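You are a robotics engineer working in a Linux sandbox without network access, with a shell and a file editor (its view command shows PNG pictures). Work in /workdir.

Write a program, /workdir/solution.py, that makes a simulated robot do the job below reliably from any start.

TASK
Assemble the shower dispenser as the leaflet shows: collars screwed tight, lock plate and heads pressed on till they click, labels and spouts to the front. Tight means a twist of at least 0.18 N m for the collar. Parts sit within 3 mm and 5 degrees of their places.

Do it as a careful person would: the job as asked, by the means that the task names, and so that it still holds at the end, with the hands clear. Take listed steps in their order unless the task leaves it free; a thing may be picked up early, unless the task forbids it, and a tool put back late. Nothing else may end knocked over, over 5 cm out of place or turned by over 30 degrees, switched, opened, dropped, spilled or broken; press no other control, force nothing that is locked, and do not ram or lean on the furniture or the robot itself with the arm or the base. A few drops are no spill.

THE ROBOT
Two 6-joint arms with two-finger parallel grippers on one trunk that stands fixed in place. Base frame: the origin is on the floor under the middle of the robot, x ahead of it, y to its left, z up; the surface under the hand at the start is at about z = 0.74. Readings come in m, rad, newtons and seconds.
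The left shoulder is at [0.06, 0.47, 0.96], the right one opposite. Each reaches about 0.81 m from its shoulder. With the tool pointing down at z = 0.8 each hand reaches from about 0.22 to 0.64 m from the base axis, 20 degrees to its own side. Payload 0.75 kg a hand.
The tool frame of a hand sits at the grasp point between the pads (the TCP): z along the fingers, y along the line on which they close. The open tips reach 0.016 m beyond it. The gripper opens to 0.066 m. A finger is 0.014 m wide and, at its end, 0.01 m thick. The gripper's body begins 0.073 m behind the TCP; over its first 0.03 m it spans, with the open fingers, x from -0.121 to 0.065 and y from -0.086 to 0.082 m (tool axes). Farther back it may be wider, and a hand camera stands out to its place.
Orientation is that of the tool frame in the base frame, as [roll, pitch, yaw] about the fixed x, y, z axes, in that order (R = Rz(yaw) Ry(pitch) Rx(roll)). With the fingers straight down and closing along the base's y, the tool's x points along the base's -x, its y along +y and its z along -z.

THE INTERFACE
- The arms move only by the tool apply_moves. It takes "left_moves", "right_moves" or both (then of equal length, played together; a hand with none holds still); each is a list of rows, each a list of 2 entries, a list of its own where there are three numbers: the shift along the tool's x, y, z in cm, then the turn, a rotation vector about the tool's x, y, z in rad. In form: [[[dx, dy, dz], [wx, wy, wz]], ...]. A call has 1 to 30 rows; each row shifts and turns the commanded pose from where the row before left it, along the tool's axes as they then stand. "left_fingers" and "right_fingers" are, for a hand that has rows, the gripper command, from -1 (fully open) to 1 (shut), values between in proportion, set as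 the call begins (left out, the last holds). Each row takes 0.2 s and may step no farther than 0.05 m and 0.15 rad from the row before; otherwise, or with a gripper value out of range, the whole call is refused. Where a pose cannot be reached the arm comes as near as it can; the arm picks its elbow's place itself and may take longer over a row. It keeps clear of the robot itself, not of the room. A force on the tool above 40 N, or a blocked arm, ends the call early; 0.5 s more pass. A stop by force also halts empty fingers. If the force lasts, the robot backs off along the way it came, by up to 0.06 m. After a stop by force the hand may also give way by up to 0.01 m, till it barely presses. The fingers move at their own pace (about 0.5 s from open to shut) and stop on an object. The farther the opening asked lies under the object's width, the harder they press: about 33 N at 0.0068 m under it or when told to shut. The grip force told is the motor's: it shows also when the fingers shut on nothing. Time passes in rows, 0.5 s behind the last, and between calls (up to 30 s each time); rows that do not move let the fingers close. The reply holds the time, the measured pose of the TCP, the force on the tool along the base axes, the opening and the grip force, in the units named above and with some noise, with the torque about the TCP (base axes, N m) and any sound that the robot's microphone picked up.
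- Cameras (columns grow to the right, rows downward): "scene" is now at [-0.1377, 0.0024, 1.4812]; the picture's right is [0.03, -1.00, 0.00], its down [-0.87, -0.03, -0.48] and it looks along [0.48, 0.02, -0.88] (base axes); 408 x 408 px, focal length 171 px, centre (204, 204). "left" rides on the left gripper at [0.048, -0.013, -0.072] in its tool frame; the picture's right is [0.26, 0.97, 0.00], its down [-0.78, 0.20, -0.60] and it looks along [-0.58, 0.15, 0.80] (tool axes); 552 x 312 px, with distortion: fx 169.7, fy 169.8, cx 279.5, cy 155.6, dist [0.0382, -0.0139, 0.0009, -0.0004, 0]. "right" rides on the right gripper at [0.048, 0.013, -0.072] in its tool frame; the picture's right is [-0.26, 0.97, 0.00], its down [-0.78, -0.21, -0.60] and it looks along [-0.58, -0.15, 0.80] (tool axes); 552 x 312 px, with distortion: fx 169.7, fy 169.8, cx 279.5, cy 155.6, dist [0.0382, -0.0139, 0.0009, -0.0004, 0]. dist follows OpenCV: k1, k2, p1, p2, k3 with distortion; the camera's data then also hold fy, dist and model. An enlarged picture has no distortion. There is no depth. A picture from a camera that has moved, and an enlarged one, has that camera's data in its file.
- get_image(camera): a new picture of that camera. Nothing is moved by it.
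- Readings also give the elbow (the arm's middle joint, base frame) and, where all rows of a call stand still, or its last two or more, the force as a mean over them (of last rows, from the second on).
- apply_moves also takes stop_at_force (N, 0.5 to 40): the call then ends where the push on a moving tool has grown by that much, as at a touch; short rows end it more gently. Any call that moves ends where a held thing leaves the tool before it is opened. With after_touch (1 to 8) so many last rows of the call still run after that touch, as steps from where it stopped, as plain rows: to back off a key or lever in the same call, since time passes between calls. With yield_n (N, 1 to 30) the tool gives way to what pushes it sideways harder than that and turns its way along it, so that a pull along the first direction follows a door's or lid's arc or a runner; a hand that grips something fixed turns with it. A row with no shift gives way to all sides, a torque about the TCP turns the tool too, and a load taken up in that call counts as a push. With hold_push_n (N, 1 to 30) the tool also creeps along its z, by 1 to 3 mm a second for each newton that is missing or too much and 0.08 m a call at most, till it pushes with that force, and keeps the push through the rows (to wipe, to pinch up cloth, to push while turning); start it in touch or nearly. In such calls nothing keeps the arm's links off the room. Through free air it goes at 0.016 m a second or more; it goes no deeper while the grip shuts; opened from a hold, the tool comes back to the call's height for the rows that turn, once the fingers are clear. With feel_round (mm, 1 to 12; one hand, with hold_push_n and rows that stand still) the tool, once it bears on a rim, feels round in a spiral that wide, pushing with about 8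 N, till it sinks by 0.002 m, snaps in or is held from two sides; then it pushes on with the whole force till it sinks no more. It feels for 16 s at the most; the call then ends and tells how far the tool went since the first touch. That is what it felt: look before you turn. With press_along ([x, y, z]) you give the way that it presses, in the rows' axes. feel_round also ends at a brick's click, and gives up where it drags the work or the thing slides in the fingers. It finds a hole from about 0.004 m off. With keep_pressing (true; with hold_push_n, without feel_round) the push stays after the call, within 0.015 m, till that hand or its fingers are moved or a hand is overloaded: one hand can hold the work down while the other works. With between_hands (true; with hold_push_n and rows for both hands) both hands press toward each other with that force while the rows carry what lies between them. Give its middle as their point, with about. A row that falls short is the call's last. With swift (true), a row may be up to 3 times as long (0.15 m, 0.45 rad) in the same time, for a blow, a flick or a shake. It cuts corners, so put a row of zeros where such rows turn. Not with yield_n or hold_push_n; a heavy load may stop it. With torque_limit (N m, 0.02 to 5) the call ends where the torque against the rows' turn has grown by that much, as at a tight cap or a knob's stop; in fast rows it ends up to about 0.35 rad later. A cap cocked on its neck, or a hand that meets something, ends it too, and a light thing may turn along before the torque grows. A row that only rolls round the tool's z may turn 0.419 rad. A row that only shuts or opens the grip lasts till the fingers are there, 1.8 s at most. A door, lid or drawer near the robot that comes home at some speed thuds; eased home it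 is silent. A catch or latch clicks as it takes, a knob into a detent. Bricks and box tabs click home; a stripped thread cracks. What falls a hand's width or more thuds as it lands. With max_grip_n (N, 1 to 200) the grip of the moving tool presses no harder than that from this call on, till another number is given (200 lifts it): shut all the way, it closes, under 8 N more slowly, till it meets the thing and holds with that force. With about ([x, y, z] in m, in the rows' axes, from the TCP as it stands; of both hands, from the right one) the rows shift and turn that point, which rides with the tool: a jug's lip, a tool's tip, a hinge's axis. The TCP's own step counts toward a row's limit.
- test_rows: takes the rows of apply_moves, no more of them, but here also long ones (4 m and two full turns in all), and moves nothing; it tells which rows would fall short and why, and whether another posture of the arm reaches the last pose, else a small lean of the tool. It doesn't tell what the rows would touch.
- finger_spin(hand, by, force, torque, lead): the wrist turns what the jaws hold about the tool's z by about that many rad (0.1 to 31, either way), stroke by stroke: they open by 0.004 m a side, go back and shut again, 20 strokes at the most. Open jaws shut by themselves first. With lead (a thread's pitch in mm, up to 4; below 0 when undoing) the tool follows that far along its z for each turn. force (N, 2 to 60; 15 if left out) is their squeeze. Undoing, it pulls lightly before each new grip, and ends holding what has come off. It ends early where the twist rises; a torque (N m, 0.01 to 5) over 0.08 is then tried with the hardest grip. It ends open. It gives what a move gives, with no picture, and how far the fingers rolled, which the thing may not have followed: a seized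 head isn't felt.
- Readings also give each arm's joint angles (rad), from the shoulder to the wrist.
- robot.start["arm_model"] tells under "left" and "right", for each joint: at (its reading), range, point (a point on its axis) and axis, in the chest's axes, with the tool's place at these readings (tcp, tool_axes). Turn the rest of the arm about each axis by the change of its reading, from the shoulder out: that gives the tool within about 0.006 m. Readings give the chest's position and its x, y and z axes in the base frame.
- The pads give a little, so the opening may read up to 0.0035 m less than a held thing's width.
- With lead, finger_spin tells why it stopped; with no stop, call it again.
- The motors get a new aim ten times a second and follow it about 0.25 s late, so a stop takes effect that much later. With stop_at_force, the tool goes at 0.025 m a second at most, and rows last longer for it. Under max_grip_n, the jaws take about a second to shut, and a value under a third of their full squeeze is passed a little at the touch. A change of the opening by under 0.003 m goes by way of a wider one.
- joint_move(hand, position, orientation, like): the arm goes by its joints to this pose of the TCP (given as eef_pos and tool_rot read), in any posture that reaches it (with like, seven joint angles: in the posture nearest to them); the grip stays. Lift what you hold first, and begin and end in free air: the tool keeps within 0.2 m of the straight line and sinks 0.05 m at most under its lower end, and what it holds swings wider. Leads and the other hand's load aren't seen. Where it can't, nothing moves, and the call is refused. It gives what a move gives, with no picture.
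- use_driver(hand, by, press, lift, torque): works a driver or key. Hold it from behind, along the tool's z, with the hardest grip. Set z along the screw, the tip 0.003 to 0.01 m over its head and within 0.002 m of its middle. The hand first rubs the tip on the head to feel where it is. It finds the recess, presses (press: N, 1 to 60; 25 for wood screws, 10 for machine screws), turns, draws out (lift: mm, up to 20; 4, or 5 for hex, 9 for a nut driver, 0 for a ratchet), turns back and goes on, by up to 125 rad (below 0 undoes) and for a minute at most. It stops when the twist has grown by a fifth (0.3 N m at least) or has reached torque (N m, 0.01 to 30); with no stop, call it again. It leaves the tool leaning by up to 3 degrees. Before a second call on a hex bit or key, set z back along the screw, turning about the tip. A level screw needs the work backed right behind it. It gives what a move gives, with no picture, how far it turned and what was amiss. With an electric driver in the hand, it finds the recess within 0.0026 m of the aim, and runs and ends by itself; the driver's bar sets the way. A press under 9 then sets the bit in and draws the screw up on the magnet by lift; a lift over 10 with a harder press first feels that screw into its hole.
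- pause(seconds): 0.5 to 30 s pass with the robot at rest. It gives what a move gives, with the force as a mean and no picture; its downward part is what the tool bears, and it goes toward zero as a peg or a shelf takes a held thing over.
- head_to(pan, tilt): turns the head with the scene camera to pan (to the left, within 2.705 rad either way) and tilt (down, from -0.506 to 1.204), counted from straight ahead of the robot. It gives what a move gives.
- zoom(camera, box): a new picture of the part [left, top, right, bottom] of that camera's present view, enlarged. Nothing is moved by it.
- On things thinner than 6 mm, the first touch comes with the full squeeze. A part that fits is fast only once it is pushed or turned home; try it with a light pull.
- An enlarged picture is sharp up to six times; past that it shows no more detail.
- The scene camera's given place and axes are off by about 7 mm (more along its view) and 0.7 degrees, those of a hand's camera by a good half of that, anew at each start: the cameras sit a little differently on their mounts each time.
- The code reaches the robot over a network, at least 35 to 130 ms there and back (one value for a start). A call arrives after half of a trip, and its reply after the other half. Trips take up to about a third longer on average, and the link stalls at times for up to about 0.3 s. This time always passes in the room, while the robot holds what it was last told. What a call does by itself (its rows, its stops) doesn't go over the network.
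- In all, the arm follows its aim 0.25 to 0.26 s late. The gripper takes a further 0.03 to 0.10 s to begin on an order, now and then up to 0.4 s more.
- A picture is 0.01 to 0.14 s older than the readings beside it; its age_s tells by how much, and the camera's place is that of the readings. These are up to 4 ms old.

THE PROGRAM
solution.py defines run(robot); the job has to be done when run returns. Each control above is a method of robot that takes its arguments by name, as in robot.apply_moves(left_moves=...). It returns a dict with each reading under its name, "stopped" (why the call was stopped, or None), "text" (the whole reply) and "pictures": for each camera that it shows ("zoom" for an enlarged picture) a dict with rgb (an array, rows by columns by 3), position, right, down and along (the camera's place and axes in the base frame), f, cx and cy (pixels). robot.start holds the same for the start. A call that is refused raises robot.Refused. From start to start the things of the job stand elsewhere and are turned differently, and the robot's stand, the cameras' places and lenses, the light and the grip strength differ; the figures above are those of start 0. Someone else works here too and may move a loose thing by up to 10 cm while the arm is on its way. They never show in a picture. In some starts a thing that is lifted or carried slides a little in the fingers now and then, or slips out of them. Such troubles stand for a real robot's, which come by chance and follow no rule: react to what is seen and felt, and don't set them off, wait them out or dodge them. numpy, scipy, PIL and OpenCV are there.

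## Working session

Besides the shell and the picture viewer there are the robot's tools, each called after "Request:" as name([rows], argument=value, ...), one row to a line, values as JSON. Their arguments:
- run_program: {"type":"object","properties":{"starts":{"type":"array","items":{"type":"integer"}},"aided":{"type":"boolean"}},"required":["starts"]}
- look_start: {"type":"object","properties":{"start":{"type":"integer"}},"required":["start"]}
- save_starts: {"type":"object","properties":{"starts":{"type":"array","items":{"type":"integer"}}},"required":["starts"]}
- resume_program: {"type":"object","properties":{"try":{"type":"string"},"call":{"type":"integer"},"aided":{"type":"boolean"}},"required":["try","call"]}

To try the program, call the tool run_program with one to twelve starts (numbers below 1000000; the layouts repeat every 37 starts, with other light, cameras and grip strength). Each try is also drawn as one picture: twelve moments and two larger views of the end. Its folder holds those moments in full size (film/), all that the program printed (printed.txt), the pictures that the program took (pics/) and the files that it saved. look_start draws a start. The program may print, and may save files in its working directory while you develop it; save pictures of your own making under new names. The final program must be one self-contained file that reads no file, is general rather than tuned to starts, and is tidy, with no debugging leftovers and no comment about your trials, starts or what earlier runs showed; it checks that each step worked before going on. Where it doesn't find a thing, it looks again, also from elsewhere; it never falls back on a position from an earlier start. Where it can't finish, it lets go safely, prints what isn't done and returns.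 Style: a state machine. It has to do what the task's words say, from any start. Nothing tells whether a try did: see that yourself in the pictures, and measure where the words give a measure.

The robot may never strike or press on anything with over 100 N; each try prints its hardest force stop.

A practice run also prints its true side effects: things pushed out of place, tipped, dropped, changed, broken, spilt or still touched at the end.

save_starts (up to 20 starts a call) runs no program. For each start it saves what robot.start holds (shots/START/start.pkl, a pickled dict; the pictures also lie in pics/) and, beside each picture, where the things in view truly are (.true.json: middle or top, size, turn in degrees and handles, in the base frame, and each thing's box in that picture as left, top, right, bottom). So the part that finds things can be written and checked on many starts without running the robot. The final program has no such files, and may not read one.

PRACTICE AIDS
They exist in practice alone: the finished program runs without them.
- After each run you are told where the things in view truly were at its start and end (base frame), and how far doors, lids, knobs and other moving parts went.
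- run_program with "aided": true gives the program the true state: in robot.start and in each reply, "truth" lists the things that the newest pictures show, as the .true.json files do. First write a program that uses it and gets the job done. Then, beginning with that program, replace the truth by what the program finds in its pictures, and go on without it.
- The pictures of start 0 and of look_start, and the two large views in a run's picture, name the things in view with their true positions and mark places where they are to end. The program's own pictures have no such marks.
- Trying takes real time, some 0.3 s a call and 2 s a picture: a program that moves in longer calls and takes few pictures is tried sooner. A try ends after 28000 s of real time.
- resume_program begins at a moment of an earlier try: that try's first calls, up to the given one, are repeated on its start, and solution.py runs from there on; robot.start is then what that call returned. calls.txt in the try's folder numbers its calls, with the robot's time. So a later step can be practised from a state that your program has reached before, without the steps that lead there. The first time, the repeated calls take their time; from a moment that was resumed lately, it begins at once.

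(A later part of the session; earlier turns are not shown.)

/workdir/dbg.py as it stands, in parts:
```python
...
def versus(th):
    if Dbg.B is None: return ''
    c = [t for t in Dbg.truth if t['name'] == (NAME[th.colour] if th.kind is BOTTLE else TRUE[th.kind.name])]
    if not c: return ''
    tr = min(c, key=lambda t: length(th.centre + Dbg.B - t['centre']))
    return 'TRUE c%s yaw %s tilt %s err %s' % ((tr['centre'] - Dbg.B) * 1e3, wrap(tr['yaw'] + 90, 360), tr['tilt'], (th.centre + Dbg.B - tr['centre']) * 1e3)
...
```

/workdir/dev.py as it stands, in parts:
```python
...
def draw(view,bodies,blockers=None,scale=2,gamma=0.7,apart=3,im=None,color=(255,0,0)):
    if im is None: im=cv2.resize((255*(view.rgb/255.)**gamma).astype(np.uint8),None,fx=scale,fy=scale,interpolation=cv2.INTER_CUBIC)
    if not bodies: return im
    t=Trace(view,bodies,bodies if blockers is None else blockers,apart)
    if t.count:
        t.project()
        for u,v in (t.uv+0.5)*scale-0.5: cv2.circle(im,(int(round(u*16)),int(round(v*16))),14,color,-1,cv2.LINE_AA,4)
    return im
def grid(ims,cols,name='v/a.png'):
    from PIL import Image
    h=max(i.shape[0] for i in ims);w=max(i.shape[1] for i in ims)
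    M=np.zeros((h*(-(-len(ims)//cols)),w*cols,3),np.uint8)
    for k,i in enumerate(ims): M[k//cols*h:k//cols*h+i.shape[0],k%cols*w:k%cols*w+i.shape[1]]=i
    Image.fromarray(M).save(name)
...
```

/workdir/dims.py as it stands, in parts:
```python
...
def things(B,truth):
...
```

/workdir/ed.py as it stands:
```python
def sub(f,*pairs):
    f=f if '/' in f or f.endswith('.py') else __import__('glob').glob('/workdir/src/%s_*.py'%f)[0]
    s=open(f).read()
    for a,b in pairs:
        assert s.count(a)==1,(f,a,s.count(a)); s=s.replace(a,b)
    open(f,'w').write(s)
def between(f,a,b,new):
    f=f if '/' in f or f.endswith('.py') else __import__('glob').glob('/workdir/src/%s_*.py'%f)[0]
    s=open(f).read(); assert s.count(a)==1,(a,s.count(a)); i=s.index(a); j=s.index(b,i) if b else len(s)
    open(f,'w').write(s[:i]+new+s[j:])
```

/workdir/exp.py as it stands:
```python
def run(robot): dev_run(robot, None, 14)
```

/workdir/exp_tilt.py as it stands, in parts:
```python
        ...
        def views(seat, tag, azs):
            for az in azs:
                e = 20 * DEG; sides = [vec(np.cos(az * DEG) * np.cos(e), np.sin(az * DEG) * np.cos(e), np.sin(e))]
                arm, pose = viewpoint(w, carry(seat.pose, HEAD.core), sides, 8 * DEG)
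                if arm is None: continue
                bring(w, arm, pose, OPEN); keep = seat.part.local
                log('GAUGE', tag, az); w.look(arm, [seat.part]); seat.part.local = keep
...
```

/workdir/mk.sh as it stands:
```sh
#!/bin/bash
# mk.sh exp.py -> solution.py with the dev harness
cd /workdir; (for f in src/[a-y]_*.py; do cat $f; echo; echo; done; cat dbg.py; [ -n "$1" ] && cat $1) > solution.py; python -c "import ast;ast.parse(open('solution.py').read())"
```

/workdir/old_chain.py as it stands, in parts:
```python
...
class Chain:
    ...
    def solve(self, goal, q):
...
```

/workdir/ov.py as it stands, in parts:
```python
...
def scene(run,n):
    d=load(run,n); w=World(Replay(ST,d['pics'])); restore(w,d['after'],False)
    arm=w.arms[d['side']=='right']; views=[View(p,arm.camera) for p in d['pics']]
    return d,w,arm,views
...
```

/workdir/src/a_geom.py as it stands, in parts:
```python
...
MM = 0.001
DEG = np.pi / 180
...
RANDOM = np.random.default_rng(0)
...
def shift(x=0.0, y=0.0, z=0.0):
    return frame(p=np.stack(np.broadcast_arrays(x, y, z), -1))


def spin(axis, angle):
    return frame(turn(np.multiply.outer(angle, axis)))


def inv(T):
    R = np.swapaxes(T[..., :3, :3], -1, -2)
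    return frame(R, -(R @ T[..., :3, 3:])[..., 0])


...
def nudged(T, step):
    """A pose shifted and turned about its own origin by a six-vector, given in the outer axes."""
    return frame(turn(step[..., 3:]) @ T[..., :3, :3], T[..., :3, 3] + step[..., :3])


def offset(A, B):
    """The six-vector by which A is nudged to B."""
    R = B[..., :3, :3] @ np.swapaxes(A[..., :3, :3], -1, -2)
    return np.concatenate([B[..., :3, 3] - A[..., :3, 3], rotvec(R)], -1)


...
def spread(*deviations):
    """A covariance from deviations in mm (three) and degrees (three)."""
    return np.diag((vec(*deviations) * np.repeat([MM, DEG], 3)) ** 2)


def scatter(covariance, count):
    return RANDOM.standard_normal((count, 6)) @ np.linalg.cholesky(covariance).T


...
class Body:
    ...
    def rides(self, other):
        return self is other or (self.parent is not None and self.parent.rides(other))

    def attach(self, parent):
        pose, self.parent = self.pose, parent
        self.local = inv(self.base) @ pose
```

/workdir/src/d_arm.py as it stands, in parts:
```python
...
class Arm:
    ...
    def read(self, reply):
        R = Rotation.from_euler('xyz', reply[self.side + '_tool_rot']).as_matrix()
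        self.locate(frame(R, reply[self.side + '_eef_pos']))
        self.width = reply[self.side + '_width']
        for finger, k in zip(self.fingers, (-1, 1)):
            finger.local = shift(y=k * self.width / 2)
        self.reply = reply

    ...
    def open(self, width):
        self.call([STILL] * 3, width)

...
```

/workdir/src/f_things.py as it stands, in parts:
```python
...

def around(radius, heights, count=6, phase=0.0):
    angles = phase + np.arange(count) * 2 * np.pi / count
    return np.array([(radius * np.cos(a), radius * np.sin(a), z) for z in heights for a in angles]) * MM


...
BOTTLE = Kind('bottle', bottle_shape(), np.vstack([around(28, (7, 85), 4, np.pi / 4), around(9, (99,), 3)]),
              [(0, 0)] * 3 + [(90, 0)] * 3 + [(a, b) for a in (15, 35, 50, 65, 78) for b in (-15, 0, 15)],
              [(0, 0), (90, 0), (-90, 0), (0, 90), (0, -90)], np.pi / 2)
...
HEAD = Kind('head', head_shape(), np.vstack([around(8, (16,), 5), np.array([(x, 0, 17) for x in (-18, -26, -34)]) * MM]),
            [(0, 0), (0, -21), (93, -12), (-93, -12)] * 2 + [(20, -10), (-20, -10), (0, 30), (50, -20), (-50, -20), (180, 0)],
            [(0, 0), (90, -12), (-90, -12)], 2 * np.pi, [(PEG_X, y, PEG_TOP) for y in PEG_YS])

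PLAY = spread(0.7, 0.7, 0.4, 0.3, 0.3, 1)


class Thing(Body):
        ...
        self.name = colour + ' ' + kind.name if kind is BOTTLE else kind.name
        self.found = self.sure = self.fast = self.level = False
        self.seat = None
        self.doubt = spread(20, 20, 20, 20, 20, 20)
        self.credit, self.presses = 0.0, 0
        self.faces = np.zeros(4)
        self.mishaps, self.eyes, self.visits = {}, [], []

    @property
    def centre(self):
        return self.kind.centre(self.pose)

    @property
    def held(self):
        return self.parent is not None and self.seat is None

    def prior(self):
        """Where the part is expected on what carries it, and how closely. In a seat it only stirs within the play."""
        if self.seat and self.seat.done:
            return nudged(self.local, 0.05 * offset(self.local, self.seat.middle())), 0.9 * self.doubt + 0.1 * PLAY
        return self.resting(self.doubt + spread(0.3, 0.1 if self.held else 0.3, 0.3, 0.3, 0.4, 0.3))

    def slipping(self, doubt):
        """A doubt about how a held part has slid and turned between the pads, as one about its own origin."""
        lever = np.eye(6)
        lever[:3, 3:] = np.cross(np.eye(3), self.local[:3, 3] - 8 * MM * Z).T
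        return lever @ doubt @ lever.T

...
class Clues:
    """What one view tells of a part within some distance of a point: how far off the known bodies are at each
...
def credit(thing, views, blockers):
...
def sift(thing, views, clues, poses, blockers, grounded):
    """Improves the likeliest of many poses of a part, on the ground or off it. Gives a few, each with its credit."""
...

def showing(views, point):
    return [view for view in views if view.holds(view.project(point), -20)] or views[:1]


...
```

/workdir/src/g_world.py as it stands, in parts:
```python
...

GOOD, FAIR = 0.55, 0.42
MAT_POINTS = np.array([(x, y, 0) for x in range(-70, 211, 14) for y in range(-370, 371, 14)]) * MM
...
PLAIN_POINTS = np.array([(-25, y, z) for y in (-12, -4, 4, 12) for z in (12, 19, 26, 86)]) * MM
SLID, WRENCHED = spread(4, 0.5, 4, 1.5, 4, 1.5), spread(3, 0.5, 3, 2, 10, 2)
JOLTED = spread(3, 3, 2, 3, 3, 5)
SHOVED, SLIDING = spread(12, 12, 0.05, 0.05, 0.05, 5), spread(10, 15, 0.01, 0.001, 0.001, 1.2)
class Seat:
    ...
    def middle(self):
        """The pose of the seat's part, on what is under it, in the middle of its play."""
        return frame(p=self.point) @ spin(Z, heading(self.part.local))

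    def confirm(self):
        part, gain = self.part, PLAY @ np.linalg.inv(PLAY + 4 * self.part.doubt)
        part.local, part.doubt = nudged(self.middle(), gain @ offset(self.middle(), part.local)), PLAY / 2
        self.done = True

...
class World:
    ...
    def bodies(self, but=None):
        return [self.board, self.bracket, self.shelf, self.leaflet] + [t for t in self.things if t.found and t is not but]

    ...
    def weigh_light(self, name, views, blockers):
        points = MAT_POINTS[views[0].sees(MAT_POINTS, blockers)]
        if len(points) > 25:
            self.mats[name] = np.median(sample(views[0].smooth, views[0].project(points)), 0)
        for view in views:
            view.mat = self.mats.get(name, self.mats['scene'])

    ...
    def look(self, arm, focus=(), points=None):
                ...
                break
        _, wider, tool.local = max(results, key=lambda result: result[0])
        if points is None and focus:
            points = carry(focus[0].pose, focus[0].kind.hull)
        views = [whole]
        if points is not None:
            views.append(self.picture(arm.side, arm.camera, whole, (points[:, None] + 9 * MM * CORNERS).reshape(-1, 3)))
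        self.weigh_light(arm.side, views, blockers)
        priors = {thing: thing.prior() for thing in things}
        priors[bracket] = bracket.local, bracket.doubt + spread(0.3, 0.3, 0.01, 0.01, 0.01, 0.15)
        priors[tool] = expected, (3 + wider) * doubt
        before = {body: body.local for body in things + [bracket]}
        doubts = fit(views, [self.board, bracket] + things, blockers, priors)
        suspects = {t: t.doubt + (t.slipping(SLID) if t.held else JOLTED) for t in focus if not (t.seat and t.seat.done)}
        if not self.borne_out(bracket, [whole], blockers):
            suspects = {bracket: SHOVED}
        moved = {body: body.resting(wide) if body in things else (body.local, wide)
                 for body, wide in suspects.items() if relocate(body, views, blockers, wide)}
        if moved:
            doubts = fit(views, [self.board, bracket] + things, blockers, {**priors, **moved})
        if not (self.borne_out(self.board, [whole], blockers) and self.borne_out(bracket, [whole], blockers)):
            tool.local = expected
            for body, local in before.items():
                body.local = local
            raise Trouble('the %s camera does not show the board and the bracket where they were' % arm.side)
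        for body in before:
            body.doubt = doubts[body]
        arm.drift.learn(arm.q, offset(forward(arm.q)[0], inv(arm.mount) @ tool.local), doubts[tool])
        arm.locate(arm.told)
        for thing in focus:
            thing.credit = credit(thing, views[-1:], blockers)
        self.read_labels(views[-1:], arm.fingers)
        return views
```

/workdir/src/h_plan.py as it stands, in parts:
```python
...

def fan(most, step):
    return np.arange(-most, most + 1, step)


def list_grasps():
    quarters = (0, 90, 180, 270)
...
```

```bash
cd /workdir; cat ov.py | head -30; cat > e1.py <<'E'
from ed import *
sub('f',('''        if self.seat and self.seat.done:
            return nudged(self.local, 0.05 * offset(self.local, self.seat.middle())), 0.9 * self.doubt + 0.1 * PLAY
''','''        if self.placed:
            away = offset(self.seat.middle(), self.local)
            share = 2 / max(np.sqrt(away @ np.linalg.solve(PLAY, away)), 2.1)
            return nudged(self.seat.middle(), share * away), 0.9 * self.doubt + 0.1 * PLAY
'''),('''    def prior(self):
''','''    @property
    def placed(self):
        return self.seat is not None and self.seat.done

    def stirs(self, focus):
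        """Whether work on some parts may move this one. In its place, only work on its own bottle does."""
        if self in focus or not self.placed:
            return True
        return not self.fast and any(part.rides(self if self.kind is BOTTLE else self.seat.on) for part in focus)

    def prior(self):
'''),('''def showing(views, point):
''','''def twisted(thing, views, blockers):
    """Seeks a held part that has turned or slid far between the pads."""
    tool, pinch = thing.parent, shift(z=8 * MM)
    turns = nudged(pinch @ spin(Y, RANDOM.uniform(-np.pi, np.pi, 8000)), scatter(2 * SLID, 8000))
    poses = tool.pose @ turns @ inv(pinch) @ thing.local
    thing.attach(None)
    results = sift(thing, views, [Clues(view, thing, blockers, thing.centre, 1) for view in views], poses, blockers, False)
    thing.credit, thing.local = max(results + [(thing.credit, thing.local)], key=lambda result: result[0])
    thing.attach(tool)
    thing.doubt = thing.slipping(SLID / 4)


def showing(views, point):
'''),('''PLAY = spread(0.7, 0.7, 0.4, 0.3, 0.3, 1)
''','''PLAY = spread(0.7, 0.7, 0.4, 0.3, 0.3, 1)
SLID, WRENCHED = spread(4, 0.5, 4, 1.5, 4, 1.5), spread(3, 0.5, 3, 2, 10, 2)
'''))
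sub('g',('''SLID, WRENCHED = spread(4, 0.5, 4, 1.5, 4, 1.5), spread(3, 0.5, 3, 2, 10, 2)
''',''),('GOOD, FAIR = 0.55, 0.42','GOOD, FAIR, POOR = 0.55, 0.42, 0.3'),
('''        part, gain = self.part, PLAY @ np.linalg.inv(PLAY + 4 * self.part.doubt)
''','''        part, gain = self.part, PLAY @ np.linalg.inv(PLAY + 4 * self.part.doubt) * (not self.part.fast)
'''),
('priors = {thing: thing.prior() for thing in things}','priors = {thing: thing.prior() for thing in things if thing.stirs(focus)}'),
('for t in focus if not (t.seat and t.seat.done)}','for t in focus if not t.placed}'),
('body.doubt = doubts[body]','body.doubt = doubts.get(body, PLAY / 2)'))
E
python e1.py; ./mk.sh exp.py; (time python t35.py "RUNS=['034_start113','032_start139']") > /tmp/a.txt 2>&1 & (time python t35.py "RUNS=['032_start162','031_start125']") > /tmp/b.txt 2>&1; wait; cat /tmp/a.txt /tmp/b.txt
```

```text
# ov.py run:n:pic ... -> overlays with current models (refit)
exec(open('dev.py').read())
import re
src=open('dbg.py').read()
exec(src[src.index('def frames'):src.index('_view = View')])
ST=pickle.load(open('shots/1/start.pkl','rb'))
def scene(run,n):
    d=load(run,n); w=World(Replay(ST,d['pics'])); restore(w,d['after'],False)
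    arm=w.arms[d['side']=='right']; views=[View(p,arm.camera) for p in d['pics']]
    return d,w,arm,views
if __name__=='__main__':
    ims=[]
    for a in sys.argv[1:]:
        run,n,k=a.split(':'); d,w,arm,views=scene(run,int(n)); v=views[int(k)]
        bl=[b for b in w.bodies()+arm.fingers if b is not w.leaflet]
        ims+= [draw(v,[],scale=1.7),draw(v,bl,bl,scale=1.7,apart=5)]
    grid(ims,2)
pump 22 rms rel [0.41 0.45] max 1.1 seat [0.42 0.64] max 1.3
collar 20 rms rel [0.54 0.76] max 2.7 seat [0.51 0.74] max 2.3
head 19 rms rel [0.94 0.76] max 2.8 seat [0.77 0.76] max 1.8

real	3m25.698s
user	3m17.543s
sys	0m5.892s
pump 26 rms rel [0.51 0.45] max 2.2 seat [0.46 1.13] max 2.6
collar 22 rms rel [0.45 0.62] max 1.6 seat [0.62 0.87] max 1.9
head 11 rms rel [1.84 0.74] max 3.3 seat [0.44 0.8 ] max 1.1

real	4m9.160s
user	4m24.900s
sys	0m6.882s
```

```bash
cd /workdir; cat > t46.py <<'E'
exec(open('ov.py').read().split("if __name__")[0])
ims=[]
for a in sys.argv[1:]:
    run,n=a.split(':'); d,w,arm,views=scene(run,int(n)); w.weigh_light(arm.side,views,w.bodies())
    t=w.things[d['focus'][0]]; c0=t.credit; l0=t.local; t0=time.time()
    twisted(t,views,w.bodies(but=t)+arm.fingers)
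    print(a,'%.2f -> %.2f'%(c0,t.credit),offset(l0,t.local)*U,'%.1fs'%(time.time()-t0),versus(t))
    ims.append(draw(views[-1],[t],w.bodies()+arm.fingers,scale=1.2,apart=4))
grid(ims,3)
E
python t46.py 034_start113:118 034_start113:119 034_start113:121 034_start113:125 033_start82:144 033_start82:145 033_start99:131 032_start114:42 032_start114:43
```

```text
Traceback (most recent call last):
  File "/workdir/t46.py", line 7, in <module>
    print(a,'%.2f -> %.2f'%(c0,t.credit),offset(l0,t.local)*U,'%.1fs'%(time.time()-t0),versus(t))
                                                                                       ^^^^^^
NameError: name 'versus' is not defined
```

View /workdir/v/a.png

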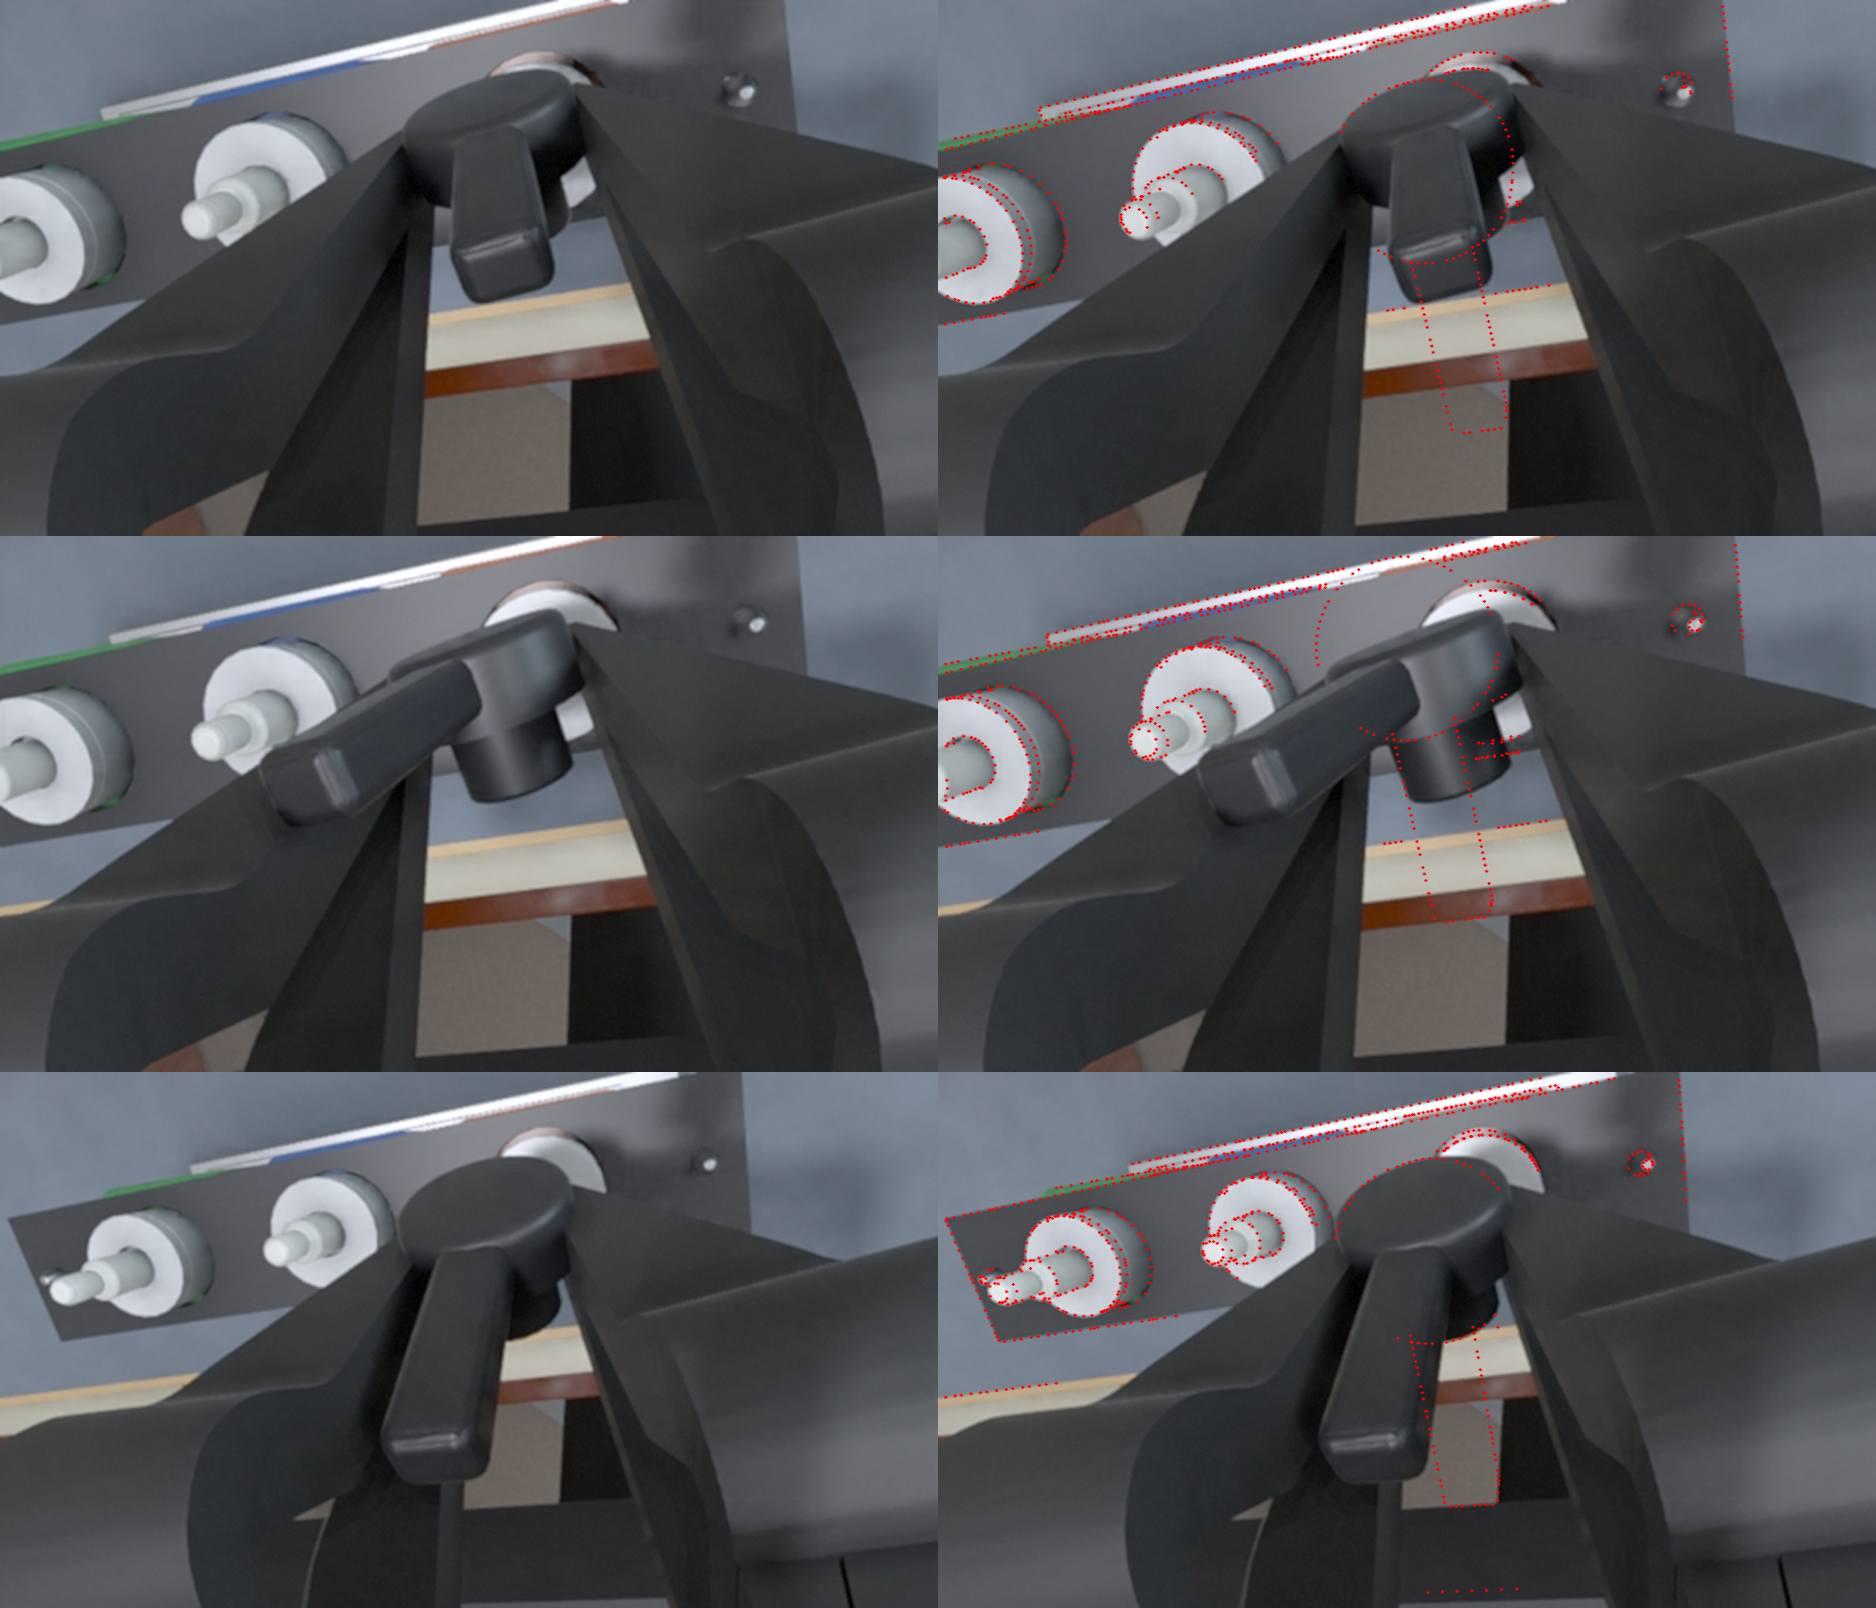

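```bash
cd /workdir; cat > e1.py <<'E'
from ed import *
between('f','def twisted(','def showing(','''def twisted(thing, views, blockers):
    """Seeks a held part that has turned or slid far between the pads."""
    tool, pinch, n = thing.parent, shift(z=8 * MM), 16000
    turns = nudged(pinch @ spin(Y, RANDOM.normal(0, 0.8, n)), scatter(SLID, n))
    poses = tool.pose @ turns @ inv(pinch) @ thing.local @ spin(Z, RANDOM.normal(0, 0.4 * (thing.kind is HEAD), n))
    thing.attach(None)
    results = sift(thing, views, [Clues(view, thing, blockers, thing.centre, 1) for view in views], poses, blockers, False)
    thing.credit, thing.local = max(results + [(thing.credit, thing.local)], key=lambda result: result[0])
    thing.attach(tool)
    thing.doubt = thing.slipping(SLID / 4)


''')
E
python e1.py; ./mk.sh exp.py; sed -i 's/,versus(t))/)/' t46.py; python t46.py 034_start113:118 034_start113:119 034_start113:121 034_start113:125 033_start82:144 033_start82:145 033_start99:131 032_start114:42 032_start114:43
```

```text
034_start113:118 0.20 -> 0.20 [ 0.  0. -0.  0.  0. -0.] 0.6s
034_start113:119 0.19 -> 0.61 [ -8.9    0.16 -12.26   3.08 -85.2   -2.73] 0.7s
034_start113:121 0.08 -> 0.20 [ -7.57   1.27  -7.94   7.6  -95.76  -3.68] 0.7s
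034_start113:125 0.17 -> 0.18 [ -7.04   7.26 -16.49   2.43 -90.77   6.65] 0.6s
033_start82:144 0.18 -> 0.39 [  0.03  -1.03  -2.79   2.25 -19.08  -2.63] 0.7s
033_start82:145 0.10 -> 0.27 [ -7.39  -1.12   6.53  17.01 -21.7   10.58] 0.6s
033_start99:131 0.30 -> 0.30 [ 13.9    4.29 -24.27   8.46 -62.8   -6.13] 0.6s
032_start114:42 0.20 -> 0.89 [ 1.28 10.97  4.54  5.58 -2.81  4.86] 1.0s
032_start114:43 0.12 -> 0.88 [ 0.85  9.94  3.56  8.09 -2.32  2.55] 1.0s
```

View /workdir/v/a.png

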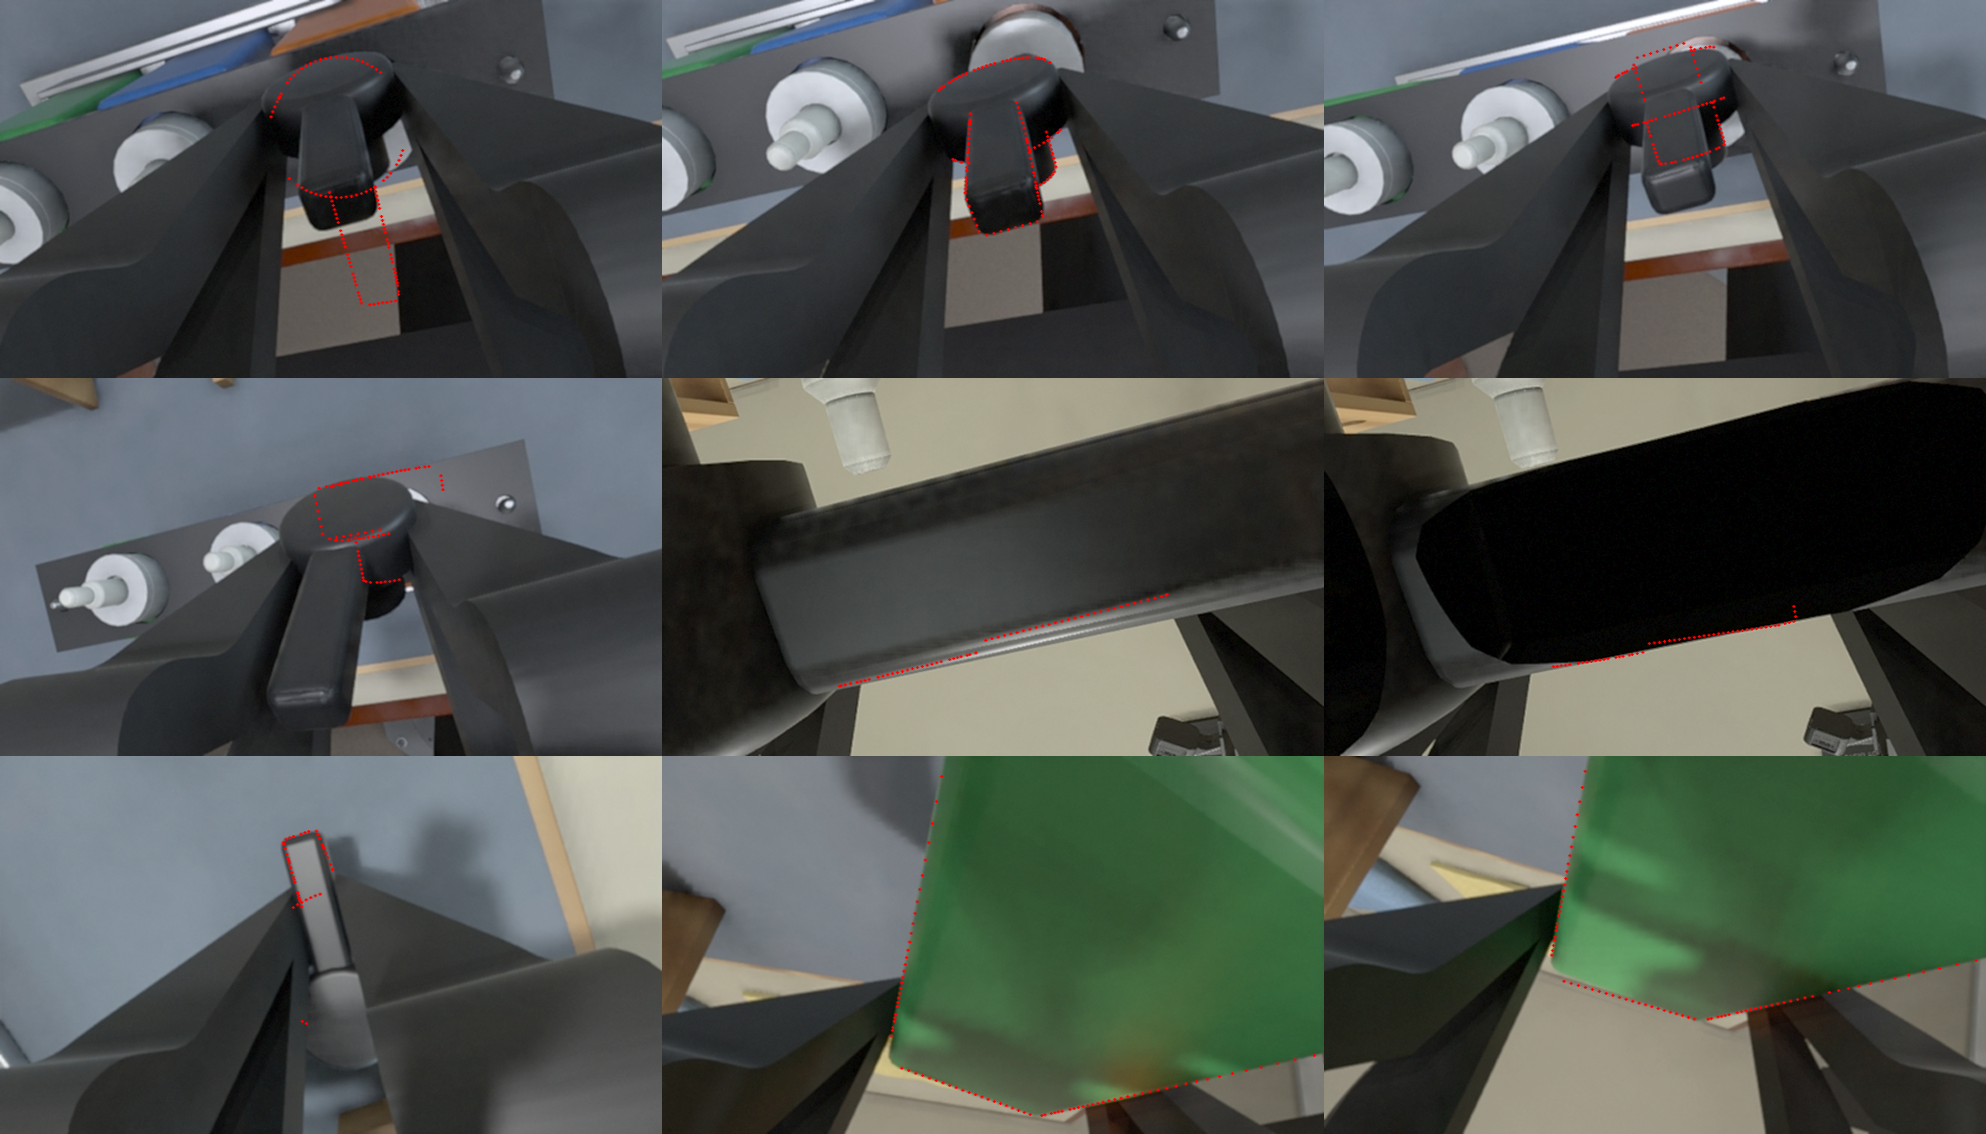

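```bash
cd /workdir; cat > e1.py <<'E'
from ed import *
between('f','def twisted(','def showing(','''def twisted(thing, views, blockers):
    """Seeks a held part that has turned or slid far between the pads. Gives poses on the tool with their credit."""
    tool, held, pinch, results, n = thing.parent, thing.local, shift(z=8 * MM), [], 2000
    thing.attach(None)
    clues = [Clues(view, thing, blockers, thing.centre, 1) for view in views]
    for angle in fan(105, 30) * DEG:
        turns = nudged(pinch @ spin(Y, RANDOM.normal(angle, 15 * DEG, n)), scatter(SLID, n))
        poses = tool.pose @ turns @ inv(pinch) @ held @ spin(Z, RANDOM.normal(0, 0.35 * (thing.kind is HEAD), n))
        results += sift(thing, views, clues, poses, blockers, False)
    thing.attach(tool)
    return [(merit, inv(tool.pose) @ pose) for merit, pose in results]


''')
sub('h',('''def fan(most, step):
    return np.arange(-most, most + 1, step)


''',''))
sub('f',('''def around(radius''','''def fan(most, step):
    return np.arange(-most, most + 1, step)


def around(radius'''))
E
python e1.py; ./mk.sh exp.py; sed -i 's/    twisted(t,views,w.bodies(but=t)+arm.fingers)/    t.credit,t.local=max(twisted(t,views,w.bodies(but=t)+arm.fingers),key=lambda r:r[0])/' t46.py; python t46.py 034_start113:118 034_start113:119 034_start113:121 034_start113:125 034_start113:123 034_start113:127 034_start113:131 033_start99:131 032_start114:42
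```

```text
034_start113:118 0.20 -> 0.59 [ -7.5   -0.   -15.46   4.21 -89.07  -2.66] 3.8s
034_start113:119 0.19 -> 0.65 [ -8.42   0.15 -13.18   3.38 -85.59  -2.94] 3.8s
034_start113:121 0.08 -> 0.69 [ -6.66   1.31 -11.72   5.36 -76.81  -2.16] 3.7s
034_start113:125 0.17 -> 0.77 [ -5.64   1.09 -23.86  -0.7  -64.66   4.51] 3.8s
034_start113:123 0.11 -> 0.67 [ -9.11   1.86 -24.67  -5.17 -83.21   0.47] 3.8s
034_start113:127 0.23 -> 0.75 [ -8.35  -1.13 -10.42   0.24 -68.54   6.87] 3.7s
034_start113:131 0.14 -> 0.74 [ -8.06  -1.49 -10.7   -3.02 -67.7    8.75] 3.7s
033_start99:131 0.30 -> 0.40 [  0.03   3.17 -10.54   3.43 -15.89  -4.32] 3.9s
032_start114:42 0.20 -> 0.91 [ 1.24 10.93  4.48  5.61 -2.76  4.81] 4.7s
```

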